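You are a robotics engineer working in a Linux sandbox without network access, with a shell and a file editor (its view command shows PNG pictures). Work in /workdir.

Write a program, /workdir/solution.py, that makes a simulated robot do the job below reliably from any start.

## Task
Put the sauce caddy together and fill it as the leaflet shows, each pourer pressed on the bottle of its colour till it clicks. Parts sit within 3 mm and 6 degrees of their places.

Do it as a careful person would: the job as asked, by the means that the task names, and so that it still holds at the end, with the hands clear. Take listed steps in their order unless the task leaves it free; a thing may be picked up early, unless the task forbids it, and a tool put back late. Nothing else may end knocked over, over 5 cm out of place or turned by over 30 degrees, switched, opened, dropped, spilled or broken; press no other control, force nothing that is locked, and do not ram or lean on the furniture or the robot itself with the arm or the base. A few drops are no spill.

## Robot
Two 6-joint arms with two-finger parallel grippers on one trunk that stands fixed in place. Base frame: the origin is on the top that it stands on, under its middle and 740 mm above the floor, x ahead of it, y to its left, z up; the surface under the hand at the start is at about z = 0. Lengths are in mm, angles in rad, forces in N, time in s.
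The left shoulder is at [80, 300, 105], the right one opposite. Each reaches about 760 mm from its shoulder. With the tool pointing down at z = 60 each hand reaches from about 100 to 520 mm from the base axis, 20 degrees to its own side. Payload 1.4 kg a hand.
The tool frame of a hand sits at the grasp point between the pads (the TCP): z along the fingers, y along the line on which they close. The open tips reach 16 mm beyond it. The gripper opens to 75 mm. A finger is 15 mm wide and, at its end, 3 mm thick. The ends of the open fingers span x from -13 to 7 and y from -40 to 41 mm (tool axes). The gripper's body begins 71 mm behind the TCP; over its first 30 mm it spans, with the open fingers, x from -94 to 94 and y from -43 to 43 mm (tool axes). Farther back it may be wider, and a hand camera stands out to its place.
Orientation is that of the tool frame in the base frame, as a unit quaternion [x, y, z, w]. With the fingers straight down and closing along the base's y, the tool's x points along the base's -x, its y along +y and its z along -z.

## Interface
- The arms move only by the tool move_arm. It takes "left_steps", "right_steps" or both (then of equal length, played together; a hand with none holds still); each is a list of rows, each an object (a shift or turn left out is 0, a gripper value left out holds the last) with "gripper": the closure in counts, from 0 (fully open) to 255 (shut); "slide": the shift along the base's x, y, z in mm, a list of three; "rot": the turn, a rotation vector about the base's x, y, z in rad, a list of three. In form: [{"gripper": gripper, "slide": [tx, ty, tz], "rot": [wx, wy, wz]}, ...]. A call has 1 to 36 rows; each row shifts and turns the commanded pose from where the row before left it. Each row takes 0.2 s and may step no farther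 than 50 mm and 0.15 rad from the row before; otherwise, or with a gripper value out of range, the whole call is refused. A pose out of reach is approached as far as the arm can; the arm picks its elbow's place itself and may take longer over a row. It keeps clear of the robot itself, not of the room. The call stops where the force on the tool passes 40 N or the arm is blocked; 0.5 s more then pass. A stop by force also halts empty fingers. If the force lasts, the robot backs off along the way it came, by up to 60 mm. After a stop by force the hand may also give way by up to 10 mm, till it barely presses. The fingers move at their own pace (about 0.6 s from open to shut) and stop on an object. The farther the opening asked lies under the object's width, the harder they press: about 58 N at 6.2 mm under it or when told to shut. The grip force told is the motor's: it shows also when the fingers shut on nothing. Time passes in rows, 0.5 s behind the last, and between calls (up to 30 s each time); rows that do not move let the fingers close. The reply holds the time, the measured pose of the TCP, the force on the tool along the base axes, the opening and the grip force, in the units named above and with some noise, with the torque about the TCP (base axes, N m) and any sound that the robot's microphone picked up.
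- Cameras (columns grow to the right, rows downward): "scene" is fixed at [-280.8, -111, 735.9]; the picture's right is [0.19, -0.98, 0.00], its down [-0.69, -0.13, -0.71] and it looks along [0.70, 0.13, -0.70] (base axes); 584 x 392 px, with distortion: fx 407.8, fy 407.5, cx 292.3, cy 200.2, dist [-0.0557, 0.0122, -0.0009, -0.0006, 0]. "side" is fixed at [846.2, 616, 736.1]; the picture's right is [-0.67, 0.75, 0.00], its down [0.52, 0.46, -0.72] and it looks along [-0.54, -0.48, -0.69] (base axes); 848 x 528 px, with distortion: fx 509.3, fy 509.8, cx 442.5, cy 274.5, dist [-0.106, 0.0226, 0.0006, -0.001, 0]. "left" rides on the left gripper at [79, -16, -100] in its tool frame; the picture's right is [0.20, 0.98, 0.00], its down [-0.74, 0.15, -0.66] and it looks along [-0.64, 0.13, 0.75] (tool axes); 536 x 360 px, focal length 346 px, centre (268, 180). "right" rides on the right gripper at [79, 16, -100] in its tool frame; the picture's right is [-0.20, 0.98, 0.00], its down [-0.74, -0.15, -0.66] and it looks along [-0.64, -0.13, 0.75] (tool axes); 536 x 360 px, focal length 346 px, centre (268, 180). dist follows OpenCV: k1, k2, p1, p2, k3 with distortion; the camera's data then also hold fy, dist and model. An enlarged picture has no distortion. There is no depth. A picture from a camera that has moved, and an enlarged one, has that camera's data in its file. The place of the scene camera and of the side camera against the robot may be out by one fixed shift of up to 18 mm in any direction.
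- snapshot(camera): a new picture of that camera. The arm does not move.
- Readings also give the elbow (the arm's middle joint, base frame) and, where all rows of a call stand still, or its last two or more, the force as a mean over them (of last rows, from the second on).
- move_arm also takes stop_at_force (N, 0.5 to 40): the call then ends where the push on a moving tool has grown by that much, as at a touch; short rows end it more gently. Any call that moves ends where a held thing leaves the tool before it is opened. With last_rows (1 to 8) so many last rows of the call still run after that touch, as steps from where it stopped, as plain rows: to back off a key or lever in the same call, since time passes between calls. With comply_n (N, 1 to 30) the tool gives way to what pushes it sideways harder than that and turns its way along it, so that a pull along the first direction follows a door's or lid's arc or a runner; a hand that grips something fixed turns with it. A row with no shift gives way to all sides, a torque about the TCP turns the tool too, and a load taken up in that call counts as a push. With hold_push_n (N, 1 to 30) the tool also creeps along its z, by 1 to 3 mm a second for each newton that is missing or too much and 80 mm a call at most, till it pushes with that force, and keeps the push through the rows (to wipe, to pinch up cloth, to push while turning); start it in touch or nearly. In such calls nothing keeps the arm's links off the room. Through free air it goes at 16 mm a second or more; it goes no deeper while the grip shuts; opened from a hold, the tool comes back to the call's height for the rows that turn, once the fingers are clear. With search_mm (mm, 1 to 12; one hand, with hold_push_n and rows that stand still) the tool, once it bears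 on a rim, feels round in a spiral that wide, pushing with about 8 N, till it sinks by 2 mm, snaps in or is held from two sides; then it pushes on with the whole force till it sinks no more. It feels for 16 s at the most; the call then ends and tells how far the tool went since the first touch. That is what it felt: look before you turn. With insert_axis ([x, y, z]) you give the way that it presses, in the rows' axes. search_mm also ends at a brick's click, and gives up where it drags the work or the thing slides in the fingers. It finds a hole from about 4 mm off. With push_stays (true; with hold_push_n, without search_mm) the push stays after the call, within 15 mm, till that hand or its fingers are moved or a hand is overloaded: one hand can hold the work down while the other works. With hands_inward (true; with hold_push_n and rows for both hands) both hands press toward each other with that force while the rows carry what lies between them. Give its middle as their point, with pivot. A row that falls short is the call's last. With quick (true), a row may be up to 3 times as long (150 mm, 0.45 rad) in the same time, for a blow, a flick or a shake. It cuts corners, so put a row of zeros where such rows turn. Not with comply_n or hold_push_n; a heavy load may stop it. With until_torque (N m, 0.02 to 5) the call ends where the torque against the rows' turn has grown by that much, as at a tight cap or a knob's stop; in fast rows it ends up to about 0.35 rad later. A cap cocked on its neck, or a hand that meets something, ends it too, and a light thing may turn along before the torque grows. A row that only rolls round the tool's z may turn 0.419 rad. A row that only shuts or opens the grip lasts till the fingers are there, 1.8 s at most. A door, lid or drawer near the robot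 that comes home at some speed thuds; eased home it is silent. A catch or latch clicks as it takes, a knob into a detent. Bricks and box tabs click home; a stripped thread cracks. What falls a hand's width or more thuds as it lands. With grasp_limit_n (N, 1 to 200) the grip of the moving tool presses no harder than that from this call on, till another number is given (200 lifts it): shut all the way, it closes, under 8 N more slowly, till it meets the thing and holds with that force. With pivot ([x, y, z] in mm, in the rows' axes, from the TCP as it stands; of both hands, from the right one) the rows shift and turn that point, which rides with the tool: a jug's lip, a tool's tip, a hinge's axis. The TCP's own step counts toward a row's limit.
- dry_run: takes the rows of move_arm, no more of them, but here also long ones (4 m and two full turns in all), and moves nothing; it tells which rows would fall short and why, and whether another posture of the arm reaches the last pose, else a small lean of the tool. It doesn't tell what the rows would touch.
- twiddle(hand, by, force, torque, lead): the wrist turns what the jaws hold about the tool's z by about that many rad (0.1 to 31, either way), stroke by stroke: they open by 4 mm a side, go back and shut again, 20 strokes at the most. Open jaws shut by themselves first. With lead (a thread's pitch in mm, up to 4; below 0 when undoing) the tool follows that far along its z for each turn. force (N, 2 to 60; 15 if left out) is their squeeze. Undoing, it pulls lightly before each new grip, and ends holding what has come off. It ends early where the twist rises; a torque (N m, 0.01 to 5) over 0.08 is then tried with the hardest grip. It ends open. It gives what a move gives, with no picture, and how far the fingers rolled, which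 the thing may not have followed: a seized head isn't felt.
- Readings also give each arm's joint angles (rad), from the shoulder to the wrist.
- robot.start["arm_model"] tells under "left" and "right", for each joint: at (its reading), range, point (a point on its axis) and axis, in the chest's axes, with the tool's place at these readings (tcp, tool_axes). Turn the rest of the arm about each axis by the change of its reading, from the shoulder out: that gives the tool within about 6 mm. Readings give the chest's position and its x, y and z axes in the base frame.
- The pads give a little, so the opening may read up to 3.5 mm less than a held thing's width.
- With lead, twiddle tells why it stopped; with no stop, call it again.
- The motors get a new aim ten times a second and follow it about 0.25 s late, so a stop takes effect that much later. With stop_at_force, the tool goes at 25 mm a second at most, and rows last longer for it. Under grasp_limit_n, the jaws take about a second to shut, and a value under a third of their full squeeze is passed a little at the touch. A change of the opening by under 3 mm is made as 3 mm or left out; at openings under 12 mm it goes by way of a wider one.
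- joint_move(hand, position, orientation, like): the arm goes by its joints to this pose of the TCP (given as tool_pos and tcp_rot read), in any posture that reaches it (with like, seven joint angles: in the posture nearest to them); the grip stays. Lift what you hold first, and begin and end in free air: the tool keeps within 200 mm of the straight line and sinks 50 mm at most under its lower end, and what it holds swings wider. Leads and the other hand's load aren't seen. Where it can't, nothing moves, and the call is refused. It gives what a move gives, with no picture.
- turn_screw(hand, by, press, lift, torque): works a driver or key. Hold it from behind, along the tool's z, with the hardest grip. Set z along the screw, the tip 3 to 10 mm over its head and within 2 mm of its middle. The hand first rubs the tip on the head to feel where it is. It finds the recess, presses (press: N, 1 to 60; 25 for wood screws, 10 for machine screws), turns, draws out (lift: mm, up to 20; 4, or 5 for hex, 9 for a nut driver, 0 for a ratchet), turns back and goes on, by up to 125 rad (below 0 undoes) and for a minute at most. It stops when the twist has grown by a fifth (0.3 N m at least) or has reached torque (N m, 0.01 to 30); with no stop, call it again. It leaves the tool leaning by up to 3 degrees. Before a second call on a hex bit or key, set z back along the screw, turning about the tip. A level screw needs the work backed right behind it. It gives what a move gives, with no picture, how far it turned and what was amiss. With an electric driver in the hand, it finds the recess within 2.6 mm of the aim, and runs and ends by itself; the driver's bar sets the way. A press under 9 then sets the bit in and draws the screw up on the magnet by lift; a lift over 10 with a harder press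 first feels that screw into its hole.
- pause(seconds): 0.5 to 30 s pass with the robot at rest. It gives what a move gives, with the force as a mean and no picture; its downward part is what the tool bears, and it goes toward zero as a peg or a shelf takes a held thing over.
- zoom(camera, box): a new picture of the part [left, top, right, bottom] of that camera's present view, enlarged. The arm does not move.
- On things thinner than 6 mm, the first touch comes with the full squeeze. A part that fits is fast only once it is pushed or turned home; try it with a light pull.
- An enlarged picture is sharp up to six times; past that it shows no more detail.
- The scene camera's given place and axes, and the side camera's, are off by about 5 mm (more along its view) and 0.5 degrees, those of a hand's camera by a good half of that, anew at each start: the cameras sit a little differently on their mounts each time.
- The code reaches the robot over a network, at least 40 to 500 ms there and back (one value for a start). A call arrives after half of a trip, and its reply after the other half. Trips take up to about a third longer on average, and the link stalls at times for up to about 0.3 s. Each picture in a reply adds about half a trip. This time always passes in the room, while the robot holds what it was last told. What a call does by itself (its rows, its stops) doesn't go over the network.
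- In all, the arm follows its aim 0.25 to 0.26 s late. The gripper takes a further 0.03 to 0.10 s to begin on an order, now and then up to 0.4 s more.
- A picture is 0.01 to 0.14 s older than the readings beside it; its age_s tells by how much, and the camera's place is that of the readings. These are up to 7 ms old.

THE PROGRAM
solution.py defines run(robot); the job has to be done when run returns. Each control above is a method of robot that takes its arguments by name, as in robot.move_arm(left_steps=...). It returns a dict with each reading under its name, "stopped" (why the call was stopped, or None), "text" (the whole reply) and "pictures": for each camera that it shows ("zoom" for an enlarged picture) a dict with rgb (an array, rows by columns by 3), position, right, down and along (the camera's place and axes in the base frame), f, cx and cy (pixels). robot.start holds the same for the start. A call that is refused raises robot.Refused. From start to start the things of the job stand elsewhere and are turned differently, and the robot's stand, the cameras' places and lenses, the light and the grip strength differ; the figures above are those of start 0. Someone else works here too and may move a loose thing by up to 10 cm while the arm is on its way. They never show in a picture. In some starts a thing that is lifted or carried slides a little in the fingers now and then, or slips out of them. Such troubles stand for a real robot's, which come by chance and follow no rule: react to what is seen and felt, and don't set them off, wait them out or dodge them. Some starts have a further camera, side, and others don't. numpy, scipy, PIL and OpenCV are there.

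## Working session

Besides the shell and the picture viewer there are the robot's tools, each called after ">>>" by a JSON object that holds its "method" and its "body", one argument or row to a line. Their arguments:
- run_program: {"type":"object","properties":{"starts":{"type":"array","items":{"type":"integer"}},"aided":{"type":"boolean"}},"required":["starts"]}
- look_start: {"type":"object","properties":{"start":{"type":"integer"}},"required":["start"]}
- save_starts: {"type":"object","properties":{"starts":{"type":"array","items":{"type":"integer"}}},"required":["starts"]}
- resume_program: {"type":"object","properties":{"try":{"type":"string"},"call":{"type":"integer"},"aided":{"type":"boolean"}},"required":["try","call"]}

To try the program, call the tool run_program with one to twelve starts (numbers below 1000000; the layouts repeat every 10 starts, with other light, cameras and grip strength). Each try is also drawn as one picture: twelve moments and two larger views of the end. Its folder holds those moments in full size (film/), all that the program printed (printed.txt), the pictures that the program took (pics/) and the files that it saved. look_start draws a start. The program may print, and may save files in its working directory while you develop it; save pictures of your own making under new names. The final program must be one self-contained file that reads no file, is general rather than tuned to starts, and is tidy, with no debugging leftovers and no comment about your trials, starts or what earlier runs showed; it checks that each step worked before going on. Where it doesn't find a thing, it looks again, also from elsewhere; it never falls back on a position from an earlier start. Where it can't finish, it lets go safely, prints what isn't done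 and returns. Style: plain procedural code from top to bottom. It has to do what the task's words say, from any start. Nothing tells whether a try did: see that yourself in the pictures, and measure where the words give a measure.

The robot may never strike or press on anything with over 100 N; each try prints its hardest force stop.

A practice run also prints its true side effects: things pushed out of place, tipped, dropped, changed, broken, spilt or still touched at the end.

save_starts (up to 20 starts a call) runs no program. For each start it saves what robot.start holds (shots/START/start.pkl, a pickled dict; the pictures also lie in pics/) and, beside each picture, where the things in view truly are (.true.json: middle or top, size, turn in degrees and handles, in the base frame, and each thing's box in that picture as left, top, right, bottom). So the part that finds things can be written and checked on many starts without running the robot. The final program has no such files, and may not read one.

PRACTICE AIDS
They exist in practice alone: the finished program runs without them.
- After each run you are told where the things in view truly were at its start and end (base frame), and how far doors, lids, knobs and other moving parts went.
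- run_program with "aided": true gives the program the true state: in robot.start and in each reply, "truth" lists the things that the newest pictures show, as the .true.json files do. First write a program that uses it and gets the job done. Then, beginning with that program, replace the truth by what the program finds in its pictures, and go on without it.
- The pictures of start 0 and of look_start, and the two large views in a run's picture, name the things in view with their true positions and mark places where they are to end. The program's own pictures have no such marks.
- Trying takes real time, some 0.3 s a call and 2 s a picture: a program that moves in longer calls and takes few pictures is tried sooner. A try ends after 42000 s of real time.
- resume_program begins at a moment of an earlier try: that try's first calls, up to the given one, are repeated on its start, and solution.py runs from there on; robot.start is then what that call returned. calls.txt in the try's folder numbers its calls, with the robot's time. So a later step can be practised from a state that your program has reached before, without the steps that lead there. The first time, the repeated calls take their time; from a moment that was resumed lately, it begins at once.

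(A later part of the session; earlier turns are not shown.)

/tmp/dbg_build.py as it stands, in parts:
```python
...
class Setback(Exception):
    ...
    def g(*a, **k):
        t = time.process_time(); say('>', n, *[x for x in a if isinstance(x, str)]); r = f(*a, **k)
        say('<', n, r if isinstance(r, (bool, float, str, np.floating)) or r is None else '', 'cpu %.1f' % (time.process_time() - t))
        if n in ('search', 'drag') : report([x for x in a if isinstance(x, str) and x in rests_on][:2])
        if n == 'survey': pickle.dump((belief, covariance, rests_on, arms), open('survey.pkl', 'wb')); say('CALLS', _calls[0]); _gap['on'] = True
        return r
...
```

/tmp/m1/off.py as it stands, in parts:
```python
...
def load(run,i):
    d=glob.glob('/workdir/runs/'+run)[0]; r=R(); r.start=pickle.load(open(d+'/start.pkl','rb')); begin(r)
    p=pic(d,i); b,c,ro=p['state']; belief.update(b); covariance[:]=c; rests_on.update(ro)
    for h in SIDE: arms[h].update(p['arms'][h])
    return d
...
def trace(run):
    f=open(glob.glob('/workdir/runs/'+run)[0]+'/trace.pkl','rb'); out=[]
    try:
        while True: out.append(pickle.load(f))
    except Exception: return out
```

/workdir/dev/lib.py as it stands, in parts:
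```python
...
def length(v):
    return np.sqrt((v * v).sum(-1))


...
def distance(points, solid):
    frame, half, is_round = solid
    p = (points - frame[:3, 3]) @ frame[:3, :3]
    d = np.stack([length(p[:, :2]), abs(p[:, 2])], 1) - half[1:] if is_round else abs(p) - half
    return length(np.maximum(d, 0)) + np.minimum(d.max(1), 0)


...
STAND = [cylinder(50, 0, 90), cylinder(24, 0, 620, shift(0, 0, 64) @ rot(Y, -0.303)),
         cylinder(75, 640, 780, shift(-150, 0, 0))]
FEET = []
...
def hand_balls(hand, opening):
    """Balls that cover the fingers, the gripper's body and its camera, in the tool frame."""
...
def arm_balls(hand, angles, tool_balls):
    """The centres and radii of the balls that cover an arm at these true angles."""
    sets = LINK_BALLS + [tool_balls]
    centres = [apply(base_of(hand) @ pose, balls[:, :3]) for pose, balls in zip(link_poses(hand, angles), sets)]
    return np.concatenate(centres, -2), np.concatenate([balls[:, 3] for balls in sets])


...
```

```bash
cd /workdir; cat src/z_run.py; cat lg.sh
```

```text
# ------------------------------------------------------------------ the job

def put_down(name):
    """Get rid of a held thing: a board into the holder, the rest onto the table, or else into the other hand."""
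    carrier, places = ("holder", [IN_HOLDER[name]]) if name in BOARDS else (None, free_spots(name, 20))
    costs = [leaving_costs(name, carrier, place).min() for place in places]
    if min(costs, default=np.inf) < OUT_OF_REACH:
        deliver(name, carrier, places[np.argmin(costs)])
    else:
        hand_over(name)


def make_room(name):
    """Clear the way to a fallen thing: put a loose neighbour aside, roll it clear, or slide the caddy or the holder."""
    points, loose = apply(pose_of(name), MODELS[name]["skin"]), loose_things()
    gaps = {other: cdist(points, apply(pose_of(other), MODELS[other]["skin"])).min()
            for other in loose + ["caddy", "holder"] if other != name}
    near = sorted((other for other in gaps if gaps[other] < 100), key=gaps.get)
    for other in near:
        if other in loose:
            return put_aside(other, points.mean(0) + 90 * np.c_[COMPASS, np.zeros(12)])
    if name in loose and best_roll(name)[0] < np.inf:
        return roll_clear(name)
    goal = best_shift(name, near[0])[1] if near else None
    need(goal is not None, f"the {name} can't be taken as it lies")
    rig["doubtful"].add(name)
    drag(near[0], goal)
    return recover()


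def advance(name):
    """Take the next step that brings a part to its place."""
    carrier, place = PLACES[name]
    for hand in SIDE:
        held = held_by(hand)
        if held:
            fits = held in (name, carrier) and leaving_costs(held, *PLACES[held]).min() < OUT_OF_REACH
            return deliver(held, *PLACES[held]) if fits else put_down(held)
    need(not is_lost(name) and not is_lost(carrier), f"the {name} or its place was not found")
    cost = best_transfer(name, carrier, place)[0]
    if in_its_cell(name):
        if cost > 3 * DETOUR and misplacement(name) < (0.7 if cost < np.inf else 0.9):
            return None  # it is near enough not to risk an awkward grasp
    elif cost > DETOUR:
        free_cost, hand, take, leave = best_transfer(name, carrier, place, loose_things())
        if free_cost + DETOUR < cost:
            ways, opening = np.stack([take, leave]), MODELS[name]["grip"] + SPARE_TO_TAKE
            others = blockers(hand, ways, opening, [other for other in loose_things() if other != name])
            if others and free_cost + DETOUR * len(others) < cost:
                aside_cost, spot = best_stopover(others[0], hand_points(hand, ways, opening))
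                if aside_cost < np.inf:
                    return transfer(others[0], None, spot)
        if name not in BOARDS:
            relay_cost, spot = best_stopover(name)
            if relay_cost + DETOUR / 2 < min(cost, OUT_OF_REACH):
                return transfer(name, None, spot)
        if has_fallen(name):
            hold_cost, hand, tool = best_hold(name)
            say('plan hold', name, hand, 'cost %.1f instead of %.1f' % (hold_cost, cost))
            if hold_cost + DETOUR < cost:
                pick_up(name, hand, tool, clear_height(rests_on[name]) + 10)
                return hand_over(name)
            if cost == np.inf:
                return make_room(name)
    if cost == np.inf:
        rig["doubtful"].add(name)
        arrange()
    return transfer(name, carrier, place)


def still_there(name, pictures):
    """Check a thing, and if it seems to be gone, again from near by."""
    verdict = check(name, pictures)
    if verdict or verdict is None and name not in rig["doubtful"]:
        return True
    views = close_ups([name])
    for hand in sorted(SIDE, key=lambda hand: -SIDE[hand] * pose_of(name)[1, 3]):
        views += filter(None, [closer_view(hand, name)])
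        if check(name, views):
            return True
    pictures += views
    return False


def recover():
    """Find out how things stand after a setback."""
    for hand in SIDE:
        raised = shift(0, 0, 50) @ pose_of(hand)
        if raised[2, 3] < 220 and solve(hand, raised)[1] > 1:
            slide_to(hand, raised)
    for hand in SIDE:
        park(hand)
    pictures = tiles() + [take_picture(hand) for hand in SIDE]
    for name in MODELS:
        if name != "leaflet" and not is_lost(name) and (rests_on[name] is None or name in rig["doubtful"]):
            if not still_there(name, pictures) and rests_on[name] not in SIDE and name not in rig["clicked"]:
                lose(name)
    rig["doubtful"].clear()
    rig["unknown"] = [over_the_table(160 if is_lost("handle board") else 100)]
    find_all(["caddy", "holder"] + BOARDS + SMALL, pictures, 4)
    rig["unknown"] = []


def keep_trying(amiss, step):
    """Repeat a step till little is amiss, and look again after each setback."""
    trouble, shaken = "it did not come right", False
    for attempt in range(16):
        try:
            if shaken:
                recover()
            shaken = False
            if amiss() < (0.5 if attempt < 3 else 0.6 if attempt < 6 else 0.9):
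                return
            step()
        except Setback as setback:
            say('SETBACK', setback)
            trouble, shaken = str(setback), True
    need(not shaken and amiss() < 0.9, trouble)


def slide_over(name, goal):
    keep_trying(lambda: length(between(pose_of(name), goal) * (1, 1, 0, 0, 0, 100)) / 20, lambda: drag(name, goal))


def arrange():
    """Slide the caddy and the holder to where the rest of the job is in reach, if they are not there."""
    holder_pose = choose_holder_pose()
    slide_over("caddy", choose_caddy_pose(holder_pose))
    slide_over("holder", holder_pose)


def fit(name):
    """Bring a part to its place. One that only stands off the middle of its cell does not hold up the rest."""
    try:
        keep_trying(lambda: misplacement(name), lambda: advance(name))
    except Setback:
        if not in_its_cell(name):
            raise


def inspect():
    """Look at the filled caddy from several sides, and search for the parts that are not seen in it.

    The dividers are hidden by now; they can't come out from under the handle board.
    """
    for hand in SIDE:
        park(hand)
    pictures = close_ups(["caddy", *PLACES])
    points = np.vstack([apply(pose_of(name), MODELS[name]["skin"][::3]) for name in PLACES])
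    for hand in 3 * ["right"] + 3 * ["left"]:
        pictures += filter(None, [view_of(hand, points, 200, 380, 30, pictures)])
    for name in ["caddy", "handle board", *BOTTLES, *POURERS, *POTS]:
        unsettle(name, 0.5)
        if check(name, pictures) is False:
            rig["doubtful"].add(name)
        elif upside_down(name, pictures):
            lose(name)
    if rig["doubtful"] or any(map(is_lost, POTS)):
        recover()


def assemble():
    for hand in SIDE:
        draw_back(hand)
    try:
        survey()
    except Setback:
        say('SETBACK', 'in the survey')
        survey()
    holder_home = pose_of("holder")
    with suppress(Setback):
        arrange()
    for name in PLACES:
        fit(name)
        if name in POURERS:
            fit(PLACES[name][0])
        if name not in BOARDS[:2] and far_from(pose_of("holder"), holder_home):
            with suppress(Setback):
                slide_over("holder", holder_home)
    for share in (0.6, 0.6, 0.7, 0.7, 0.9):
        with suppress(Setback):
            inspect()
        say('INSPECT', unfinished(share), np.array([3 * misplacement(name) for name in PLACES]))
        if not unfinished(share):
            break
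        for name in unfinished(share):
            fit(name)


def withdraw(hand):
    """Set down what a hand may still hold, and park it."""
    with suppress(Setback):
        if held_by(hand):
            put_down(held_by(hand))
    with suppress(Setback):
        held = held_by(hand)
        if held:
            slide_to(hand, shift(0, 0, -pose_of(held)[2, 3] - 10) @ pose_of(hand), 5, stop_at_force=6)
            put(held, None, pose_of(held), on_table(5))
            let_go(held, hand, arms[hand]["opening"])
    with suppress(Setback):
        park(hand)


def run(robot):
    begin(robot)
    try:
        assemble()
    except Setback as trouble:
        print("Gave up:", trouble)
    for hand in sorted(SIDE, key=lambda hand: not held_by(hand)):
        withdraw(hand)
    print("Not done: " + ", ".join(unfinished()) if unfinished() else "The caddy is put together and filled.")
#!/bin/bash
# lg.sh run [pattern] : log after the survey, without observations
sed -n '/< survey/,$p' /workdir/runs/$1/dbg.txt | grep -vE "  obs |[<>] (travel|view_of|line_up)|< (pick_up|set_down)|^ *File|\^\^|offset" | grep -E "${2:-.}" | sed 's/  */ /g' | cut -c1-${W:-150}
```

```bash
cd /workdir; grep -n -iE "reach|short|STOPPED" runs/040_start249/dbg.txt | head -20 | cut -c1-250; echo; W=170 ./lg.sh 040_start249 "chilli" | head -70
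```

```text
369: 317 STOPPED stopped in row 3 (right hand): touch
452: 414 STOPPED stopped in row 3 (right hand): touch
475: 445 STOPPED stopped in row 9 (right hand): the held thing left the tool; the commanded pose is now the measured one
1120:1001 KEY right hand out of reach, approached as far as the arm can row 8 (row 8: the arm would meet the robot's body; short by 5.0 mm and 0.0 rad)
1175:1033 KEY right hand out of reach, approached as far as the arm can row 7 (row 7: the arm would meet the robot's body; short by 5.0 mm and 0.0 rad)
1229:1066 KEY right hand out of reach, approached as far as the arm can row 4 (row 4: the arm would meet the robot's body; short by 5.0 mm and 0.0 rad)
1231:1068 KEY right hand out of reach, approached as far as the arm can row 5 (row 5: joint 4 at its end (1 is at the shoulder); short by 6.0 mm and 0.0 rad)
1285:1096 KEY right hand out of reach, approached as far as the arm can row 5 (row 5: the arm would meet the robot's body; short by 4.0 mm and 0.0 rad)
1287:1098 KEY right hand out of reach, approached as far as the arm can row 6 (row 6: joint 4 at its end (1 is at the shoulder); short by 4.0 mm and 0.0 rad)
1340:1126 KEY right hand out of reach, approached as far as the arm can row 2 (row 2: the arm would meet the robot's body; short by 3.0 mm and 0.0 rad)
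1342:1128 KEY right hand out of reach, approached as far as the arm can row 4 (row 4: joint 4 at its end (1 is at the shoulder); short by 8.0 mm and 0.0 rad)
1396:1153 KEY right hand out of reach, approached as far as the arm can row 6 (row 6: the arm would meet the robot's body; short by 4.0 mm and 0.0 rad)
1450:1179 KEY right hand out of reach, approached as far as the arm can row 5 (row 5: the arm would meet the robot's body; short by 5.0 mm and 0.0 rad)
1452:1182 KEY right hand out of reach, approached as far as the arm can row 5 (row 5: joint 4 at its end (1 is at the shoulder); short by 5.0 mm and 0.0 rad)
1500:1204 KEY right hand out of reach, approached as far as the arm can row 4 (row 4: the arm would meet the robot's body; short by 5.0 mm and 0.0 rad)
1502:1206 KEY right hand out of reach, approached as far as the arm can row 4 (row 4: joint 4 at its end (1 is at the shoulder); short by 3.0 mm and 0.0 rad)
1649:1379 STOPPED stopped in row 8 (right hand): the held thing left the tool; the commanded pose is now the measured one
1765:1529 STOPPED stopped in row 1 (left hand): touch

 454 > still_there chilli pot
 758 > still_there chilli pot
 984 plan chilli pot right cost 2.2 tilt 10
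 984 > pick_up chilli pot right
1001 gripped chilli pot width 65.7 force 0.1
1004 SETBACK the fingers missed the chilli pot
1012 > still_there chilli pot
1012 plan chilli pot right cost 0.9 tilt 10
1012 > pick_up chilli pot right
1033 gripped chilli pot width 65.7 force 0.0
1036 SETBACK the fingers missed the chilli pot
1045 > still_there chilli pot
1045 plan chilli pot right cost 2.8 tilt 10
1045 > pick_up chilli pot right
1066 gripped chilli pot width 65.7 force 0.1
1068 SETBACK the fingers missed the chilli pot
1078 > still_there chilli pot
1078 plan chilli pot right cost 3.3 tilt 10
1078 > pick_up chilli pot right
1096 gripped chilli pot width 65.7 force 0.2
1098 SETBACK the fingers missed the chilli pot
1106 > still_there chilli pot
1106 plan chilli pot right cost 4.1 tilt 10
1106 > pick_up chilli pot right
1126 gripped chilli pot width 65.7 force 0.1
1128 SETBACK the fingers missed the chilli pot
1136 > still_there chilli pot
1136 plan chilli pot right cost 2.9 tilt 0
1136 > pick_up chilli pot right
1153 gripped chilli pot width 65.7 force 0.1
1156 SETBACK the fingers missed the chilli pot
1162 > still_there chilli pot
1162 plan chilli pot right cost 4.6 tilt 10
1162 > pick_up chilli pot right
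1179 gripped chilli pot width 65.7 force 0.2
1182 SETBACK the fingers missed the chilli pot
1187 > still_there chilli pot
1187 plan chilli pot right cost 4.7 tilt 10
1187 > pick_up chilli pot right
1204 gripped chilli pot width 65.7 force 0.1
1206 SETBACK the fingers missed the chilli pot
1212 > still_there chilli pot
1245 plan chilli pot left cost 4.5 tilt 60
1245 > pick_up chilli pot left
1269 gripped chilli pot width 44.1 force 36.3
1270 > lead_in chilli pot caddy
1288 lined chilli pot bel [ 0.1 -0.1 46.9] lean 0.1 true [ 0.3 -0.4 45.8] tilt 1 0 F [-0.5 -3. 0. ]
1291 lowered chilli pot bel [ 0.3 -0.7 7.3] lean 0.1 true [ 0.3 -0.4 5.8] tilt 1 0 F [ 0.1 -1.4 -0.9]
1296 lined chilli pot bel [ 0.4 0.3 46.2] lean 0.2 true [ 0.3 0.6 45.8] tilt 0 0 F [-0.5 1.9 -2.9]
1299 lowered chilli pot bel [ 0.2 -0.4 6.7] lean 0.3 true [0.3 0.6 6.8] tilt 0 0 F [-0.4 -1. 0.2]
1299 > set_down chilli pot caddy
1306 seated chilli pot bel [-0.1 0.5 0.6] lean 0.1 true [ 0.3 1.7 -0.2] tilt 0 0 F [-1. -3.2 0.3]
1309 placed chilli pot bel [ 0.3 1.2 -0. ] lean 0.2 true [ 0.3 1.6 -0.2] tilt 0 0
1574 truth chilli pot err [6.5 2.3 0.6] tilt 0
```

```bash
cd /workdir; cat src/dbg.py | head -110; ls runs/040_start249 | head -20
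```

```text
# ---- DEBUG HOOKS
import pickle, time, traceback, sys, os
cv2.setNumThreads(1)
np.set_printoptions(precision=1, suppress=True, linewidth=200)
_log = open('dbg.txt', 'w', buffering=1); _pics = []; _truth = {'now': [], 'all': {}}; _gap = {}
_T = {'red bottle': 'soy bottle', 'blue bottle': 'vinegar bottle', 'yellow bottle': 'oil bottle', 'holder': 'divider holder', 'first divider': 'divider', 'second divider': 'divider'}
def say(*a): print('%4.0f' % rig.get('reply', {}).get('time', 0), *a, file=_log)
def _mid(name, P): return apply(P, np.array([[0, 0, {'leaflet': 133, 'holder': 8.5, 'pepper shaker': 39}.get(name, MODELS[name].get('skin', np.zeros((1, 3)))[:, 2].max() / 2 + (0.75 if 'bottle' in name else 0))]]))[0]
def true_pose(name):
    c = [t for t in _truth['now'] if t['name'] == _T.get(name, name)]
    if not c or is_lost(name): return None
    P = pose_of(name); mid = _mid(name, P)
    t = min(c, key=lambda t: length(np.array(t['centre']) - mid))
    if 'divider' in name and len(c) == 1 and length(mid - t['centre']) > 35: return None
    return t, mid - t['centre'], (np.degrees(heading(P)) - t['yaw'] + 180) % 360 - 180
def relative(tag, name, carrier, place):
    ideal = _mid(name, pose_of(carrier) @ place); hand = rests_on[name] if rests_on[name] in SIDE else None
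    b = _mid(name, pose_of(name)) - ideal; r, c = true_pose(name), true_pose(carrier or 'caddy')
    say(tag, name, 'bel', b, 'lean %.1f' % np.degrees(lean(pose_of(name))), *(['true', b - r[1] + c[1], 'tilt', r[0]['tilt'], c[0]['tilt']] if r and c else []),
        *(['F', arms[hand]['force']] if hand else []), *(['bot', c[1] - true_pose('caddy')[1]] if 'pourer' in name and carrier and c and true_pose('caddy') else []))
def report(names=None):
    for n in names or rests_on:
        r = true_pose(n)
        if r: say('   truth', n, 'err', r[1], '' if 'profile' in MODELS[n] else 'yaw %.1f' % r[2], 'tilt', r[0]['tilt'])
def score():
    o = []; c = true_pose('caddy')
    if not c: return
    C = shift(*c[0]['centre'][:2], 0) @ rot(Z, heading(pose_of('caddy')) - np.radians(c[2]))
    for n in PLACES:
        r = true_pose(n)
        if r: o.append('%s %.1f' % (n[:3], length(_mid(n, C @ inv(pose_of('caddy')) @ final_pose(n)) - r[0]['centre'])) + ('/%d' % r[0]['tilt'] if r[0]['tilt'] else ''))
    say('SCORE', ' '.join(o))
_take = take_picture
def take_picture(camera, point=None, radius=None):
    p = _take(camera, point, radius)
    if p:
        p['id'] = len(_pics); _pics.append(0)
        pickle.dump(dict(p, rgb=cv2.imencode('.jpg', p['rgb'][:, :, ::-1], [1, 97, cv2.IMWRITE_JPEG_SAMPLING_FACTOR, 0x111111])[1], state=(belief, covariance.astype('f4'), rests_on), clicked=rig['clicked'], call=_calls[0], truth=_truth['now']), open('p%03d.pkl' % p['id'], 'wb'))
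    return p
_calls = [0]; _trace = open('trace.pkl', 'wb')
def restore(robot, run, i):
    d = '/workdir/runs/' + run
    class R: start = pickle.load(open(d + '/start.pkl', 'rb'))
    begin(R); rig.update(robot=robot, unknown=[]); p = pickle.load(open(d + '/p%03d.pkl' % i, 'rb'))
    b, c, ro = p['state']; belief.update(b); covariance[:] = c; rests_on.update(ro); rig['clicked'] = p['clicked']
    for h in SIDE: arms[h].update(p['arms'][h])
    pickle.dump(R.start, open('start.pkl', 'wb')); _truth['now'] = p['truth']; _gap['on'] = True
_fit = fit_outline; _last = {}
def fit_outline(name, picture, points, directions, spread):
    r = _fit(name, picture, points, directions, spread); e = seen_from(picture, name)
    miss = to_step(inv(e) @ r[0]); W = r[1] @ np.linalg.inv(np.eye(6) + spread @ r[1]); step = spread @ W @ miss
    _last.update(s=r[2], d=miss @ W @ miss, n=len(points), step=step * [1, 1, 1, 57.3, 57.3, 57.3], sig=np.sqrt(np.diag(spread))[:3], px=project(picture, apply(e @ from_step(step), points)), px0=project(picture, apply(e, points)))
    return r
_obs = observe; _marks = open('marks.pkl', 'wb')
def observe(name, picture):
    r = _obs(name, picture)
    if r is not None:
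        say('  obs', picture['id'], picture['camera'], name, 'OK' if r > FITS else 'NO', 'sup %.2f d2 %.0f n %d' % (_last['s'], _last['d'], _last['n']), 'step', _last['step'], 'sig', _last['sig'])
        pickle.dump((picture['id'], name, r > FITS, _last['px'].astype('f4'), _last['px0'].astype('f2')), _marks); _marks.flush()
    return r
_note = note
def note(reply):
    _note(reply)
    if _gap.get('on'):
        for n in rests_on:
            r = n != 'leaflet' and true_pose(n)
            if r:
                if n in _gap and length(r[1] - _gap[n]) > 5 and not any(f.name == 'drag' for f in traceback.extract_stack()): say('JUMP', n, _gap[n] - r[1], 'on', rests_on[n], 'at', r[0]['centre'], 'tilt', r[0]['tilt'])
                _gap[n] = r[1]
    if reply.get('stopped'): say('STOPPED', reply['stopped'].replace('the force on the tool changed by as much as was asked; the commanded pose now lies on the row\'s line, as far along as the tool got','touch'))
    for k in reply:
        if not any(w in k for w in ('left_', 'right_', 'time', 'text', 'pictures', 'stopped', 'truth', 'joints allow', 'chest', 'arm_model')): say('KEY', k, reply[k])
def _wrap(n):
    f = globals()[n]
    def g(*a, **k):
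        t = time.process_time(); say('>', n, *[x for x in a if isinstance(x, str)]); r = f(*a, **k)
        say('<', n, r if isinstance(r, (bool, float, str, np.floating)) or r is None else '', 'cpu %.1f' % (time.process_time() - t))
        if n in ('search', 'drag') : report([x for x in a if isinstance(x, str) and x in rests_on][:2])
        if n == 'survey': pickle.dump((belief, covariance, rests_on, arms), open('survey.pkl', 'wb')); say('CALLS', _calls[0]); _gap['on'] = True
        return r
    globals()[n] = g
for _n in 'find_leaflet search calibrate survey travel view_of pick_up set_down lead_in drag put_aside put_down press_on still_there lose choose_caddy_pose choose_holder_pose recover inspect'.split():
    if _n in globals(): _wrap(_n)
_S = int(os.getcwd().split('start')[-1]) if 'start' in os.getcwd() else -1
class _Robot:
    def __init__(s, r):
        s.r = r; s.start = dict(r.start); s.Refused = r.Refused
        if _S in globals().get('NO_SIDE', ()): s.start['pictures'] = {k: v for k, v in r.start['pictures'].items() if k != 'side'}
    def __getattr__(s, n):
        def f(**k):
            reply = getattr(s.r, n)(**k); _calls[0] += 1
            if 'truth' in reply: _truth['now'] = reply['truth']
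            if n == 'move_arm':
                pickle.dump((_calls[0], [f.name for f in traceback.extract_stack()[-6:-1]], k, {a: b for a, b in reply.items() if a not in ('pictures', 'text')}), _trace); _trace.flush()
            return reply
        return f
_run = run
def run(robot):
    _truth['now'] = robot.start.get('truth', []); robot = _Robot(robot)
    pickle.dump({k: v for k, v in robot.start.items()}, open('start.pkl', 'wb'))
    try: _run(robot)
    except Exception: say(traceback.format_exc()); print(traceback.format_exc()[-90:])
    if _truth['now']: robot.snapshot(camera='scene'); score()
    report(); say('cpu %.0f' % time.process_time())
    for h in SIDE: say(h, *['%s %s' % (e, np.degrees(belief[h, e]).round(2).tolist()) for e in JOINT_ERRORS], 'eye', to_step(belief[h, 'eye']) * [1, 1, 1, 57, 57, 57])
    for k in ('stand', 'scene', 'side'): say(k, to_step(belief[k]) * [1, 1, 1, 57, 57, 57])
    pickle.dump((belief, covariance, rests_on, rig['eyes']), open('end.pkl', 'wb'))
calls.txt
dbg.txt
end.pkl
film
film.png
marks.pkl
p000.pkl
p001.pkl
p002.pkl
p003.pkl
p004.pkl
p005.pkl
p006.pkl
p007.pkl
p008.pkl
p009.pkl
p010.pkl
p011.pkl
p012.pkl
p013.pkl
```

```bash
cd /workdir; grep -E "chilli" runs/040_start249/dbg.txt | grep -vE "obs" | head -14 | cut -c1-170; python3 - <<'E'
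import json,glob
for s in (9,19):
    t=json.load(open(f'/workdir/shots/{s}/pics/000_scene.true.json'))
    t=t if isinstance(t,list) else t.get('things',t)
    for x in t: 
        if 'pot' in x['name'] or 'pepper' in x['name']: print(s,x['name'],x['centre'])
E
cat src/h_plan.py | sed -n 1,200p
```

```text
 137 > search chilli pot
 137 guess chilli pot None lean 0 [ -12.7 -216.6    0.1] 0.7810266593072018
 137    truth chilli pot err [4.3 0.4 0.1]  tilt 0
 454 > still_there chilli pot
 758 > still_there chilli pot
 984 plan chilli pot right cost 2.2 tilt 10
 984 > pick_up chilli pot right
1001 gripped chilli pot width 65.7 force 0.1
1004 SETBACK the fingers missed the chilli pot
1012 > still_there chilli pot
1012 plan chilli pot right cost 0.9 tilt 10
1012 > pick_up chilli pot right
1033 gripped chilli pot width 65.7 force 0.0
1036 SETBACK the fingers missed the chilli pot
9 chilli pot [-17.0, -217.0, 39.0]
9 pepper shaker [161.0, -56.0, 39.0]
9 toothpick pot [359.0, -107.0, 35.0]
19 chilli pot [-17.0, -217.0, 39.0]
19 pepper shaker [161.0, -56.0, 39.0]
19 toothpick pot [359.0, -107.0, 35.0]
# ------------------------------------------------------------------ choosing grasps and places

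DETOUR = 2.5  # what it costs to handle a thing once more
OUT_OF_REACH = 20.0  # from this cost on, a move counts as one that can't be made


def misplacement(name):
    """How far a part is from its place, as a share of what is allowed."""
    carrier, place = PLACES[name]
    if rests_on[name] != carrier:
        return np.inf
    if name in POURERS:
        return 0.0 if name in rig["clicked"] else np.inf
    offs = to_step(inv(place @ MODELS[name]["turns"]) @ belief[name])
    off = offs[length(offs[:, 3:]).argmin()]
    return max(length(off[:3]) / 3, np.degrees(length(off[3:] if name in BOARDS else off[3:5])) / 6)


def unfinished(share=1.0):
    return [name for name in PLACES if misplacement(name) > share]


def in_its_cell(name):
    if name not in BOTTLES + POTS or rests_on[name] != "caddy":
        return False
    return length((PLACES[name][1] - belief[name])[:3, 3]) < 10


def loose_things():
    return [name for name in SMALL if rests_on[name] is None and not is_lost(name)]


def backed_off(name, carrier, tools):
    """Where the tool comes from to take a thing from its carrier, and goes to after letting go."""
    if name in SMALL and carrier not in SIDE:
        return shift(0, 0, 45) @ tools
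    return tools @ shift(0, 0, -110 if carrier in SIDE else -45)


def clear_height(carrier):
    """How far a thing has to rise to be free of what it rests on."""
    return {None: 0, "holder": 12, "caddy": 40}.get(carrier, 11)


def strain(tools, margin, gap):
    """What it costs to work near the ends of the joints, near other things, or with a leaning tool."""
    cost = (5 / np.maximum(margin, 0.1)) ** 2 + (3 / np.maximum(gap, 0.1)) ** 2 + (4 - 4 * lean(tools) / np.pi) ** 2
    return np.where((margin > 1.5) & (gap > 1), cost, np.inf)


def grade(hand, ways, opening, solids):
    """The cost of each way; the last axis before the poses runs along a way."""
    angles, margin = solve(hand, ways)
    margin = margin.min(-1)
    gap, reached = np.zeros(margin.shape), margin > 1.5
    if reached.any():
        gaps = room(hand, angles[reached].reshape(-1, 6), hand_balls(hand, opening), solids, 15)
        gap[reached] = gaps.reshape(reached.sum(), -1).min(1)
    return strain(ways[..., 0, :, :], margin, gap)


def ways_at(name, carrier, pose, grips):
    """For each like-looking turn of a thing and each grip: the tool at it, backed off, and with it lifted free."""
    tools = pose @ MODELS[name]["turns"][:, None] @ grips
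    return np.stack([tools, backed_off(name, carrier, tools), shift(0, 0, clear_height(carrier) + 10) @ tools], -3)


def grade_at(hand, name, carrier, pose, spare, ignore, grips=None):
    """The cost of each turn and grip with which a hand may take or leave a thing at a pose."""
    grips = MODELS[name]["grasps"] if grips is None else grips
    ways = ways_at(name, carrier, pose, grips)
    solids = obstacles(hand, [name, *carried_by(name), *ignore], PARKED[OTHER[hand]])
    return grade(hand, ways, width_at(name, grips[0]) + spare, solids), ways


def has_fallen(name):
    return rests_on[name] not in SIDE and lean(pose_of(name)) > 0.1


def spare_for(name):
    """How much wider than a thing the fingers open for it; less where room may be short."""
    if in_its_cell(name):
        return SPARE_TO_LET_GO - 2 * (misplacement(name) > 1)
    return SPARE_TO_LET_GO + 2 if rests_on[name] in ["caddy", *BOTTLES] or has_fallen(name) else SPARE_TO_TAKE


def arm_work(starts, goals):
    """What it costs to swing an arm from each of some postures to each of others."""
    return 0.1 * cdist(starts, goals)


def best_transfer(name, carrier, place, ignore=()):
    """The cheapest way for one hand to bring a thing to a place on a carrier: cost, hand, and its ways at both ends."""
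    best = (np.inf, None, None, None)
    for hand in SIDE:
        taking, take_ways = grade_at(hand, name, rests_on[name], pose_of(name), spare_for(name), ignore)
        usable = np.flatnonzero(taking.min(0) < best[0])
        if not len(usable):
            continue
        grasps = MODELS[name]["grasps"][usable]
        leaving, leave_ways = grade_at(hand, name, carrier, pose_of(carrier) @ place, SPARE_TO_LET_GO, ignore, grasps)
        for k in range(len(usable)):
            takes, leaves = take_ways[:, usable[k]], leave_ways[:, k]
            work = arm_work(solve(hand, takes[:, 0])[0], solve(hand, leaves[:, 0])[0])
            totals = taking[:, usable[k], None] + leaving[:, k] + work
            first, last = np.unravel_index(totals.argmin(), totals.shape)
            if totals[first, last] < best[0]:
                best = (totals[first, last], hand, takes[first], leaves[last])
    return best


def hand_gaps(name, giver, hold, grasps):
    """How near the hands come to each other while one takes a thing, by each of the grasps, from the other's hold."""
    sets = []
    for hand, tools in ((giver, hold[None]), (OTHER[giver], grasps)):
        balls = hand_balls(hand, width_at(name, tools[0]) + SPARE_TO_TAKE / 2)
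        sets.append((apply(tools, balls[:, :3]), balls[:, 3] + 2))
    (giving, giving_radii), (taking, taking_radii) = sets
    return np.array([(cdist(giving[0], balls) - giving_radii[:, None] - taking_radii).min() for balls in taking])


def best_handover(name, giver, hold):
    """The cheapest way to pass a thing to the other hand in the air: cost, the thing's pose, and that hand's grasp.

    If that hand can't bring it to its place, the grasp is one to stand it on the table, or to pass a board back.
    """
    taker, model = OTHER[giver], MODELS[name]
    turns = model["turns"][::3 if name in SMALL else 1]
    grips = model["grasps"] if name in SMALL else model["holds"][:2 * len(model["grasps"])]
    if name in BOTTLES:  # lower down, clear of a hand at the neck
        grips = np.concatenate([grips, shift(0, 0, -24) @ grips])
    grasps = (turns[:, None] @ grips).reshape(-1, 4, 4)
    onwards = grade_at(taker, name, PLACES[name][0], final_pose(name), SPARE_TO_LET_GO, (), grips)[0].min(0)
    onwards = np.minimum(onwards, 2 * DETOUR + 10 * (np.pi * (name in SMALL) - lean(grips)) ** 2)
    gaps = hand_gaps(name, giver, hold, grasps)
    costs = (np.tile(onwards, len(turns)) + (12 / np.maximum(gaps, 0.1)) ** 2)[gaps > 5]
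    grasps = grasps[gaps > 5]
    poses = shift(*chance.uniform((230, -120, 200), (430, 120, 330), (2000, 3)).T)
    poses[:, :3, :3] = Rotation.from_quat(chance.normal(size=(len(poses), 4))).as_matrix()
    giving = np.stack([poses @ hold, backed_off(name, giver, poses @ hold)], 1)
    margins = solve(giver, giving)[1].min(1)
    poses, giving, margins = poses[margins > 8], giving[margins > 8], margins[margins > 8]
    taking = np.stack([poses[:, None] @ grasps, backed_off(name, giver, poses[:, None] @ grasps)], 2)
    margins = np.minimum(margins[:, None], solve(taker, taking)[1].min(2))
    costs = costs + (15 / np.maximum(margins, 0.1)) ** 2 + lean(poses)[:, None] / 3
    for k, j in np.c_[np.unravel_index(np.argsort(costs, None)[:30], costs.shape)]:
        angles = {giver: solve(giver, giving[k])[0], taker: solve(taker, taking[k, j])[0]}
        if margins[k, j] > 5 and all(room(hand, angles[hand][1:], hand_balls(hand, 60),
                                          obstacles(hand, [name], angles[OTHER[hand]][0])) > 20 for hand in SIDE):
            return costs[k, j], poses[k], grasps[j]
    return np.inf, None, None


def best_hold(name):
    """The cheapest way to pick a thing up however it lies and pass it to the other hand: cost, hand and tool pose."""
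    holds, options = MODELS[name]["holds"], []
    widths = np.array([width_at(name, hold) for hold in holds])
    for hand in SIDE:
        for width in set(widths):
            alike = holds[widths == width]
            costs, ways = grade_at(hand, name, rests_on[name], pose_of(name), spare_for(name), (), alike)
            options += [(costs[turn, k], hand, ways[turn, k, 0], alike[k]) for k, turn in enumerate(costs.argmin(0))]
    best = (np.inf, None, None)
    for cost, hand, tool, hold in sorted(options, key=lambda option: option[0])[:25]:
        if cost + 1 < best[0]:
            best = min(best, (cost + best_handover(name, hand, hold)[0], hand, tool), key=lambda option: option[0])
    return best


def best_roll(name):
    """The cheapest way for shut fingertips to roll a lying thing towards free room: cost, hand, and its way."""
    body, (radius, *_), _ = solids_of([name])[0]
    solids = STAND + solids_of([other for other in rests_on if other != name])
    crests = shift(*body[:3, 3]) @ rot(Z, np.arctan2(body[1, 2], body[0, 2]) + np.array((1, -1)) * np.pi / 2)
    ahead = apply(crests, np.array([[30.0, 0, 0]]))[:, 0]
    crest = crests[np.min([distance(ahead, solid) for solid in solids], 0).argmax()] @ shift(0, 0, radius)
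    azimuth, tilt, slant = np.radians(grid((-90, 90), (-25, 0, 25, 45), (0, 20, 35))).T
    tools = rot(Y, slant) @ pointing(azimuth, tilt) @ shift(0, 0, -16)
    ways = crest @ shift(radius * np.array((-0.4, 1.6, -0.4, 1.6)), 0, (0, 0, 45, 45)) @ tools[:, None]
    costs = {hand: grade(hand, ways, 0, obstacles(hand, [name], PARKED[OTHER[hand]])) for hand in SIDE}
    hand = min(SIDE, key=lambda hand: costs[hand].min())
    return costs[hand].min(), hand, ways[costs[hand].argmin()]


def blockers(hand, ways, opening, names):
    """Those of the things that the hand comes too near to on its ways."""
    angles = solve(hand, ways)[0].reshape(-1, 6)
    balls = hand_balls(hand, opening)
    centres, radii = arm_balls(hand, angles, balls)
    points, sizes = centres.reshape(-1, 3), np.tile(radii, len(angles))
    return [name for name in names if min((distance(points, solid) - sizes).min() for solid in solids_of([name])) < 6]


def free_spots(name, count, keep_out=()):
    """Places in the middle of the table with room round them, and away from the given points."""
    spots = np.c_[chance.uniform(130, 470, 3000), chance.uniform(-240, 260, 3000), np.full(3000, 15)]
    solids = STAND + solids_of([other for other in rests_on if other != name and rests_on[other] not in SIDE])
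    gaps = np.min([distance(spots, solid) for solid in solids], 0)
    if len(keep_out):
        gaps = np.minimum(gaps, cdist(spots[:, :2], keep_out[:, :2]).min(1) - 10)
```

```bash
cd /workdir; for d in runs/*_start*; do if [ -f $d/dbg.txt ]; then n=$(grep -c "meet the robot" $d/dbg.txt); m=$(grep -c "fingers missed" $d/dbg.txt); if [ $n -gt 0 -o $m -gt 0 ]; then echo "$d meet=$n missed=$m"; fi; fi; done | sed 's/runs\///' | tr '\n' ';'; echo; for d in runs/0[2-4]*9; do echo $d $(grep -E "plan chilli" $d/dbg.txt 2>/dev/null | cut -c1-50 | tr '\n' ';'); done | cut -c1-200; grep -nE "^(STAND|FEET)" -A3 src/*.py | cut -c1-200
```

```text
013_start38 meet=3 missed=0;014_start40 meet=4 missed=0;015_start42 meet=0 missed=5;017_start38 meet=1 missed=0;020_start49 meet=1 missed=1;020_start61 meet=0 missed=3;020_start63 meet=12 missed=12;020_start64 meet=1 missed=1;024_start56 meet=0 missed=2;025_start88 meet=1 missed=0;027_start24 meet=0 missed=11;027_start26 meet=0 missed=3;028_start110 meet=0 missed=1;029_start139 meet=1 missed=0;030_start155 meet=2 missed=2;030_start159 meet=3 missed=3;034_start90 meet=0 missed=1;036_start223 meet=0 missed=1;036_start225 meet=0 missed=1;036_start229 meet=8 missed=8;040_start249 meet=8 missed=8;
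runs/020_start49 732 plan chilli pot right cost 0.6 tilt 0 [ 0. 0; 756 plan chilli pot left cost 2.6 tilt 40 [ 0. 0;
runs/023_start79
runs/028_start119 758 plan chilli pot left cost 2.7 tilt 40;
runs/029_start139 788 plan chilli pot right cost 1.9 tilt 10; 808 plan chilli pot right cost 1.9 tilt 10;
runs/030_start159 827 plan chilli pot right cost 0.7 tilt 0; 852 plan chilli pot right cost 1.0 tilt 10; 884 plan chilli pot right cost 1.2 tilt 0; 910 plan chilli pot left cost 3.0 tilt 50;
runs/031_start209
runs/034_start99 885 plan chilli pot left cost 2.3 tilt 40;
runs/036_start229 897 plan chilli pot right cost 1.7 tilt 10; 922 plan chilli pot right cost 1.9 tilt 10; 949 plan chilli pot right cost 1.9 tilt 0; 970 plan chilli pot right cost 2.1 tilt 10; 990 pla
runs/040_start249 984 plan chilli pot right cost 2.2 tilt 10;1012 plan chilli pot right cost 0.9 tilt 10;1045 plan chilli pot right cost 2.8 tilt 10;1078 plan chilli pot right cost 3.3 tilt 10;1106 pl
src/c_arms.py:15:STAND = [cylinder(50, 0, 90), cylinder(24, 0, 620, shift(0, 0, 64) @ rot(Y, -0.303)),
src/c_arms.py-16-         cylinder(75, 640, 780, shift(-150, 0, 0))]
src/c_arms.py:17:FEET = []
src/c_arms.py-18-for mounting in shift(65, (300, -300), 0):
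src/c_arms.py-19-    STAND += [box((-43, -102, 0), (33, 102, 20), mounting), cylinder(50, 0, 140, mounting)]
src/c_arms.py-20-    FEET += [box((-43, -105, 0), (33, 105, 50), mounting), cylinder(60, 0, 120, mounting)]
```

```bash
cd /workdir; cat src/c_arms.py; cat dev/t38.py | head -50
```

```text
# ------------------------------------------------------------------ the arms

SIDE = {"left": 1.0, "right": -1.0}
OTHER = {"left": "right", "right": "left"}
LOWEST = np.array([-2.583, -1.536, 0.035, -1.536, 0.035, -2.059])
HIGHEST = np.array([3.019, 2.059, 3.054, 1.536, 3.107, 2.059])
UPPER_ARM, FOREARM, WRIST, TOOL = shift(0, 0, 264), shift(-60, 0, 245), shift(0, 0, 74.1), shift(44.2, 0, 166.1)
PARKED = {"left": np.array([-0.4, -0.5, 1.3, 1.0, 1.57, 0]), "right": np.array([0.15, -0.5, 1.2, 1.1, 1.57, 0])}

# Balls (x, y, z, radius) that cover the upper arm, the forearm and the wrist.
LINK_BALLS = [np.array([[0, 0, z, 44] for z in (60, 110, 160, 210)] + [[0, 0, 264, 60]], float),
              np.array([[-68, 0, 22, 56], [-60, 0, 245, 46]] + [[-60, 0, z, 40] for z in (65, 110, 155, 200)], float),
              np.array([[0, 0, 37, 38], [0, 0, 74, 38], [-32, 0, 74, 36], [-62, 0, 74, 38]], float)]
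# The stand is the camera's post and the arms' feet. The robot keeps its arms from the feet as if these were larger.
STAND = [cylinder(50, 0, 90), cylinder(24, 0, 620, shift(0, 0, 64) @ rot(Y, -0.303)),
         cylinder(75, 640, 780, shift(-150, 0, 0))]
FEET = []
for mounting in shift(65, (300, -300), 0):
    STAND += [box((-43, -102, 0), (33, 102, 20), mounting), cylinder(50, 0, 140, mounting)]
    FEET += [box((-43, -105, 0), (33, 105, 50), mounting), cylinder(60, 0, 120, mounting)]


def hand_balls(hand, opening):
    """Balls that cover the fingers, the gripper's body and its camera, in the tool frame."""
    balls = []
    for z in (14, 8, 1, -7, -16, -26, -37, -49, -61):
        r = np.interp(-z, (-16, 0, 20, 40, 60), (1.6, 3, 5.5, 9, 13))
        heel = np.interp(-z, (-16, 0, 20, 40, 55, 62), (-6, -20, -37, -57, -80, -97)) + r
        for x in np.linspace(7 - r, heel, int((7 - r - heel) / max(9, 1.6 * r)) + 2):
            balls += [[x, s * (opening / 2 + r), z, r] for s in (-1, 1)]
    balls += [[x, y, -83, 13] for x in (-84, -64, -44, -24, -6) for y in (-33, -11, 11, 33)]
    balls += [[-44, 0, -108, 31], [-44, 0, -132, 31], [-80, 0, -102, 16], [86, -18 * SIDE[hand], -108, 19]]
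    return np.array(balls + [[x, -0.2 * SIDE[hand] * x, -108, 8] for x in (-5, 10, 25, 40, 55, 68)])


def link_poses(hand, q):
    """Upper arm, forearm, wrist and tool at the joint angles q."""
    s = SIDE[hand]
    upper = shift(60, 300 * s, 105) @ rot(Z, -s * q[..., 0]) @ shift(20, 0, 0) @ rot(Y, q[..., 1])
    fore = upper @ UPPER_ARM @ rot(Y, q[..., 2])
    wrist = fore @ FOREARM @ rot(Y, q[..., 3])
    return upper, fore, wrist, wrist @ WRIST @ rot(X, -s * (q[..., 4] - np.pi / 2)) @ rot(Z, -s * q[..., 5]) @ TOOL


def tool_at(hand, q):
    return link_poses(hand, q)[3]


def angles_for(hand, T):
    """The joint angles that put the tool at T, and the mm of reach left over."""
    s, upper, fore = SIDE[hand], UPPER_ARM[2, 3], length(FOREARM[:3, 3])
    centre = (T @ inv(TOOL))[..., :3, 3] - (60, 300 * s, 105)
    bearing = np.arctan2(centre[..., 1], centre[..., 0])
    M = rot(Z, -bearing) @ T
    pitch = np.arctan2(M[..., 0, 2], M[..., 2, 2]) % (2 * np.pi)
    out = length(centre[..., :2]) - 20 - WRIST[2, 3] * np.sin(pitch)
    up = centre[..., 2] - WRIST[2, 3] * np.cos(pitch)
    bend = np.arccos(np.clip((out ** 2 + up ** 2 - upper ** 2 - fore ** 2) / (2 * upper * fore), -1, 1))
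    shoulder = np.arctan2(out, up) - np.arctan2(fore * np.sin(bend), upper + fore * np.cos(bend))
    elbow = bend + np.arctan2(-FOREARM[0, 3], FOREARM[2, 3])
    q = [-s * bearing, shoulder, elbow, pitch - shoulder - elbow,
         np.pi / 2 + s * np.arcsin(np.clip(M[..., 1, 2], -1, 1)), -s * np.arctan2(M[..., 1, 0], M[..., 1, 1])]
    return np.stack(q, -1), upper + fore - np.hypot(out, up)


def joint_loads(hand, q):
    """The torques (N m) that the arm's weight puts on its joints."""
    upper, fore, wrist, tool = link_poses(hand, q)
    centre = (wrist @ WRIST)[:3, 3]
    joints = [(upper[:3, 1], upper[:3, 3]), (fore[:3, 1], fore[:3, 3]), (wrist[:3, 1], wrist[:3, 3]),
              (-SIDE[hand] * wrist[:3, 0], centre), (-SIDE[hand] * tool[:3, 2], centre)]
    places = np.array([upper @ (0, 0, 132, 1), fore @ (-54, 0, 121, 1),
                       wrist @ (0, 0, 64, 1), tool @ (-44, 0, -100, 1)])[:, :3]
    weights = np.array([14.4, 9.6, 8.5, 6.9]) / 1000
    loads = [0.0]
    for j, (axis, point) in enumerate(joints):
        lever = weights[min(j, 3):] @ (places[min(j, 3):] - point)
        loads.append(axis[1] * lever[0] - axis[0] * lever[1])
    return np.array(loads)


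from off import *
from scipy.optimize import least_squares
load('020_start62',0); doubt_the_rig()
D=pickle.load(open('/tmp/body.pkl','rb'))
CS=[];bs=[];Q=[]
for h,kind,q,b in D:
    C,R=arm_balls(h,q,hand_balls(h,75)); CS.append(C*[1,SIDE[h],1]); bs.append(b); Q.append(q)
C=np.array(CS); bs=np.array(bs); n=len(C); Q=np.array(Q)
own=(length(C[:,:5,None]-C[:,None,15:])-R[:5,None]-R[15:]).min((1,2))
def parts(p):
    S=[cylinder(p[0],0,p[1]),cylinder(p[2],0,620,shift(0,0,64)@rot(Y,-0.303)),cylinder(p[3],0,p[4],shift(p[5],300,0)),box((60-p[6],300-p[7],0),(60+p[6],300+p[7],p[8]))]
    G=[(distance(C[:,5:].reshape(-1,3),s).reshape(n,-1)-R[5:]) for s in S]
    return np.array([g.min(1) for g in G]+[own-p[9]]),np.array([g.argmin(1)+5 for g in G])
def res(p):
    g=parts(p)[0].min(0); return np.where(bs,g,np.minimum(g,0))
best=None
for t in range(6):
    p0=np.array([50,90,24,50,140,65,38,102,20,0.])+(t>0)*chance.normal(size=10)*[3,10,1,5,20,3,5,5,15,3]
    r=least_squares(res,p0,loss='soft_l1',f_scale=4,diff_step=.02,max_nfev=25)
    if best is None or r.cost<best.cost: best=r
p=best.x; print(p,best.cost); G,A=parts(p); g=G.min(0); w=G.argmin(0)
for i in range(5):
    m=(w==i)&(bs==1)
    if m.any(): print(i,m.sum(),np.percentile(g[m],[0,10,50,90,100]))
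hb=hand_balls('left',75)
for k in np.argsort(-g*bs)[:8]: print(G[:,k].round(),Q[k],[hb[a-15].round() for a in A[2:,k]])
```

```bash
cd /workdir/dev; cat > t80.py <<'E'
from off import *
import glob
load('040_start249',0)
def rd(run):
    f=open(f'/workdir/runs/{run}/trace.pkl','rb')
    while True:
        try: yield pickle.load(f)
        except EOFError: return
for run in ['040_start249','036_start229','030_start159','030_start155','029_start139','020_start49','020_start63','020_start64','025_start88']:
    for c,st,k,r in rd(run):
        key=[x for x in r if 'out of reach' in x and 'body' in str(r[x])]
        if not key: continue
        h=key[0].split()[0]; q=np.delete(r[h+'_joint angles'],2)
        C,R=arm_balls(h,q[None],hand_balls(h,r[h+'_width'])); C=C[0]; hb=hand_balls(h,r[h+'_width'])
        own=(length(C[:5,None]-C[None,15:])-R[:5,None]-R[15:]); 
        G=[(distance(C[5:],s)-R[5:]) for s in STAND+FEET]
        j=np.argsort([g.min() for g in G])[:2]
        def nm(i): return ('L%d'%i) if i<15 else str(hb[i-15].round().astype(int).tolist())
        print(run[-3:],h[0],st[-2][:6],np.array(r[h+'_tool_pos']).round(),np.degrees(q).round(),'own %.0f'%own.min(),*['s%d %.0f %s'%(i,G[i].min(),nm(G[i].argmin()+5)) for i in j])
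E
python3 t80.py | sed 's/  */ /g'
```

```text
249 r send [ -9. -224. 81.] [142. -19. 133. 76. 92. -16.] own -10 s9 19 [5, -35, 14, 2] s10 27 [5, 35, 14, 2]
249 r send [ -11. -223. 84.] [136. -38. 138. 73. 82. -42.] own 14 s10 12 [-1, 41, -37, 8] s6 17 [-6, 46, -61, 13]
249 r send [ -9. -223. 100.] [158. -25. 132. 81. 96. -40.] own 24 s10 9 [2, 38, -16, 5] s6 18 [-1, 41, -37, 8]
249 r send [ -10. -224. 92.] [134. -17. 129. 79. 90. -5.] own -12 s9 27 [0, -35, 14, 2] s10 40 [5, 35, 14, 2]
249 r send [ -7. -223. 105.] [161. -28. 133. 83. 97. -47.] own 18 s10 5 [2, 38, -16, 5] s6 12 [-1, 41, -37, 8]
249 r send [ -13. -222. 89.] [131. -27. 133. 74. 89. 2.] own -8 s9 23 [5, -35, 14, 2] s6 39 [86, 18, -108, 19]
249 r send [ -14. -222. 96.] [100. -28. 135. 81. 81. 51.] own 18 s10 6 [0, -39, -26, 7] s6 10 [-4, -44, -49, 11]
249 r send [ -13. -224. 100.] [100. -28. 134. 82. 81. 51.] own 17 s10 6 [0, -39, -26, 7] s6 9 [-4, -44, -49, 11]
229 r send [ -8. -224. 90.] [138. -18. 130. 78. 91. -10.] own -14 s9 26 [5, -35, 14, 2] s10 33 [5, 35, 14, 2]
229 r send [ -6. -222. 86.] [153. -23. 134. 78. 95. -34.] own 20 s10 12 [5, 35, 14, 2] s6 22 [5, 35, 14, 2]
229 r send [ -11. -224. 76.] [127. -28. 137. 71. 89. 10.] own -5 s9 10 [5, -35, 14, 2] s6 26 [86, 18, -108, 19]
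229 r send [ -11. -225. 77.] [114. -20. 135. 75. 85. 26.] own 37 s9 10 [-6, -35, 14, 2] s10 16 [5, -35, 14, 2]
229 r send [ -12. -224. 103.] [103. -26. 133. 82. 82. 45.] own 21 s10 7 [2, -38, -16, 5] s6 14 [-1, -41, -37, 8]
229 r send [ -10. -224. 107.] [137. -38. 133. 79. 81. -51.] own 28 s10 11 [2, 38, -16, 5] s6 16 [-1, 41, -37, 8]
229 r send [ -6. -222. 108.] [160. -28. 132. 83. 97. -47.] own 19 s10 6 [2, 38, -16, 5] s6 12 [-1, 41, -37, 8]
229 r send [ -10. -221. 77.] [125. -39. 140. 71. 95. 37.] own 38 s10 9 [-4, -44, -49, 11] s9 10 [5, -35, 14, 2]
159 r send [ -9. -224. 102.] [137. -28. 131. 78. 89. -12.] own -14 s10 36 [5, 35, 14, 2] s9 37 [5, -35, 14, 2]
159 r send [ -8. -222. 107.] [136. -38. 133. 80. 81. -53.] own 27 s10 10 [2, 38, -16, 5] s6 15 [-1, 41, -37, 8]
159 r send [ -11. -224. 76.] [128. -27. 136. 72. 89. 9.] own -7 s9 10 [5, -35, 14, 2] s6 27 [86, 18, -108, 19]
155 l send [161. 42. 46.] [ 94. 10. 123. 55. 119. -80.] own 157 s0 -13 [-84, 33, -83, 13] s1 8 L13
155 l send [160. 43. 40.] [ 94. 3. 132. 43. 120. -79.] own 155 s0 -13 [-84, 33, -83, 13] s1 3 L14
139 r send [ 8. -220. 110.] [128. -26. 129. 81. 91. -9.] own -15 s10 30 [5, 35, 14, 2] s6 40 [5, 35, 14, 2]
t49 r slide_ [ -10. -224. 76.] [125. -28. 137. 72. 89. 16.] own 7 s9 10 [0, -35, 14, 2] s6 29 [86, 18, -108, 19]
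t63 r slide_ [ 3. 86. 34.] [83. 36. 85. 66. 68. 73.] own 200 s0 2 [-4, -36, -49, 11] s1 28 [-1, -34, -37, 8]
t63 r slide_ [ 2. 87. 33.] [84. 36. 85. 66. 69. 74.] own 199 s0 2 [-4, -36, -49, 11] s1 28 [-1, -34, -37, 8]
t63 r slide_ [ 4. 86. 33.] [83. 36. 85. 67. 69. 73.] own 199 s0 2 [-4, -36, -49, 11] s1 28 [-1, -34, -37, 8]
t63 r slide_ [ 2. 86. 35.] [83. 36. 85. 66. 68. 74.] own 199 s0 1 [-4, -36, -49, 11] s1 28 [-1, -34, -37, 8]
t63 r slide_ [ 5. 87. 33.] [83. 36. 85. 66. 69. 73.] own 200 s0 2 [-4, -36, -49, 11] s1 28 [-1, -34, -37, 8]
t63 r slide_ [ 3. 86. 34.] [83. 36. 85. 66. 69. 74.] own 200 s0 1 [-4, -36, -49, 11] s1 28 [-1, -34, -37, 8]
t63 r slide_ [ 6. 86. 36.] [83. 36. 85. 67. 69. 73.] own 199 s0 2 [-1, -34, -37, 8] s1 29 [-1, -34, -37, 8]
t63 r slide_ [ 4. 87. 32.] [83. 36. 85. 66. 69. 73.] own 200 s0 3 [-4, -36, -49, 11] s1 29 [-1, -34, -37, 8]
t63 r slide_ [ 3. 85. 44.] [83. 35. 84. 68. 69. 74.] own 197 s0 1 [-4, -36, -49, 11] s1 28 [0, -32, -26, 7]
t63 r slide_ [ 3. 87. 33.] [84. 36. 85. 66. 69. 74.] own 199 s0 2 [-4, -36, -49, 11] s1 29 [-1, -34, -37, 8]
t63 r slide_ [ 3. 86. 40.] [83. 35. 85. 67. 68. 74.] own 198 s0 1 [-4, -36, -49, 11] s1 29 [0, -32, -26, 7]
t63 r slide_ [ 3. 86. 36.] [83. 36. 85. 67. 69. 73.] own 199 s0 2 [-4, -36, -49, 11] s1 28 [-1, -34, -37, 8]
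t64 l slide_ [205. 176. 68.] [ 43. -35. 143. 45. 96. 10.] own 33 s8 -2 [86, -18, -108, 19] s4 8 [86, -18, -108, 19]
t88 l slide_ [258. 340. 84.] [-24. -40. 145. 43. 67. -32.] own 46 s8 1 [86, -18, -108, 19] s4 11 [86, -18, -108, 19]
```

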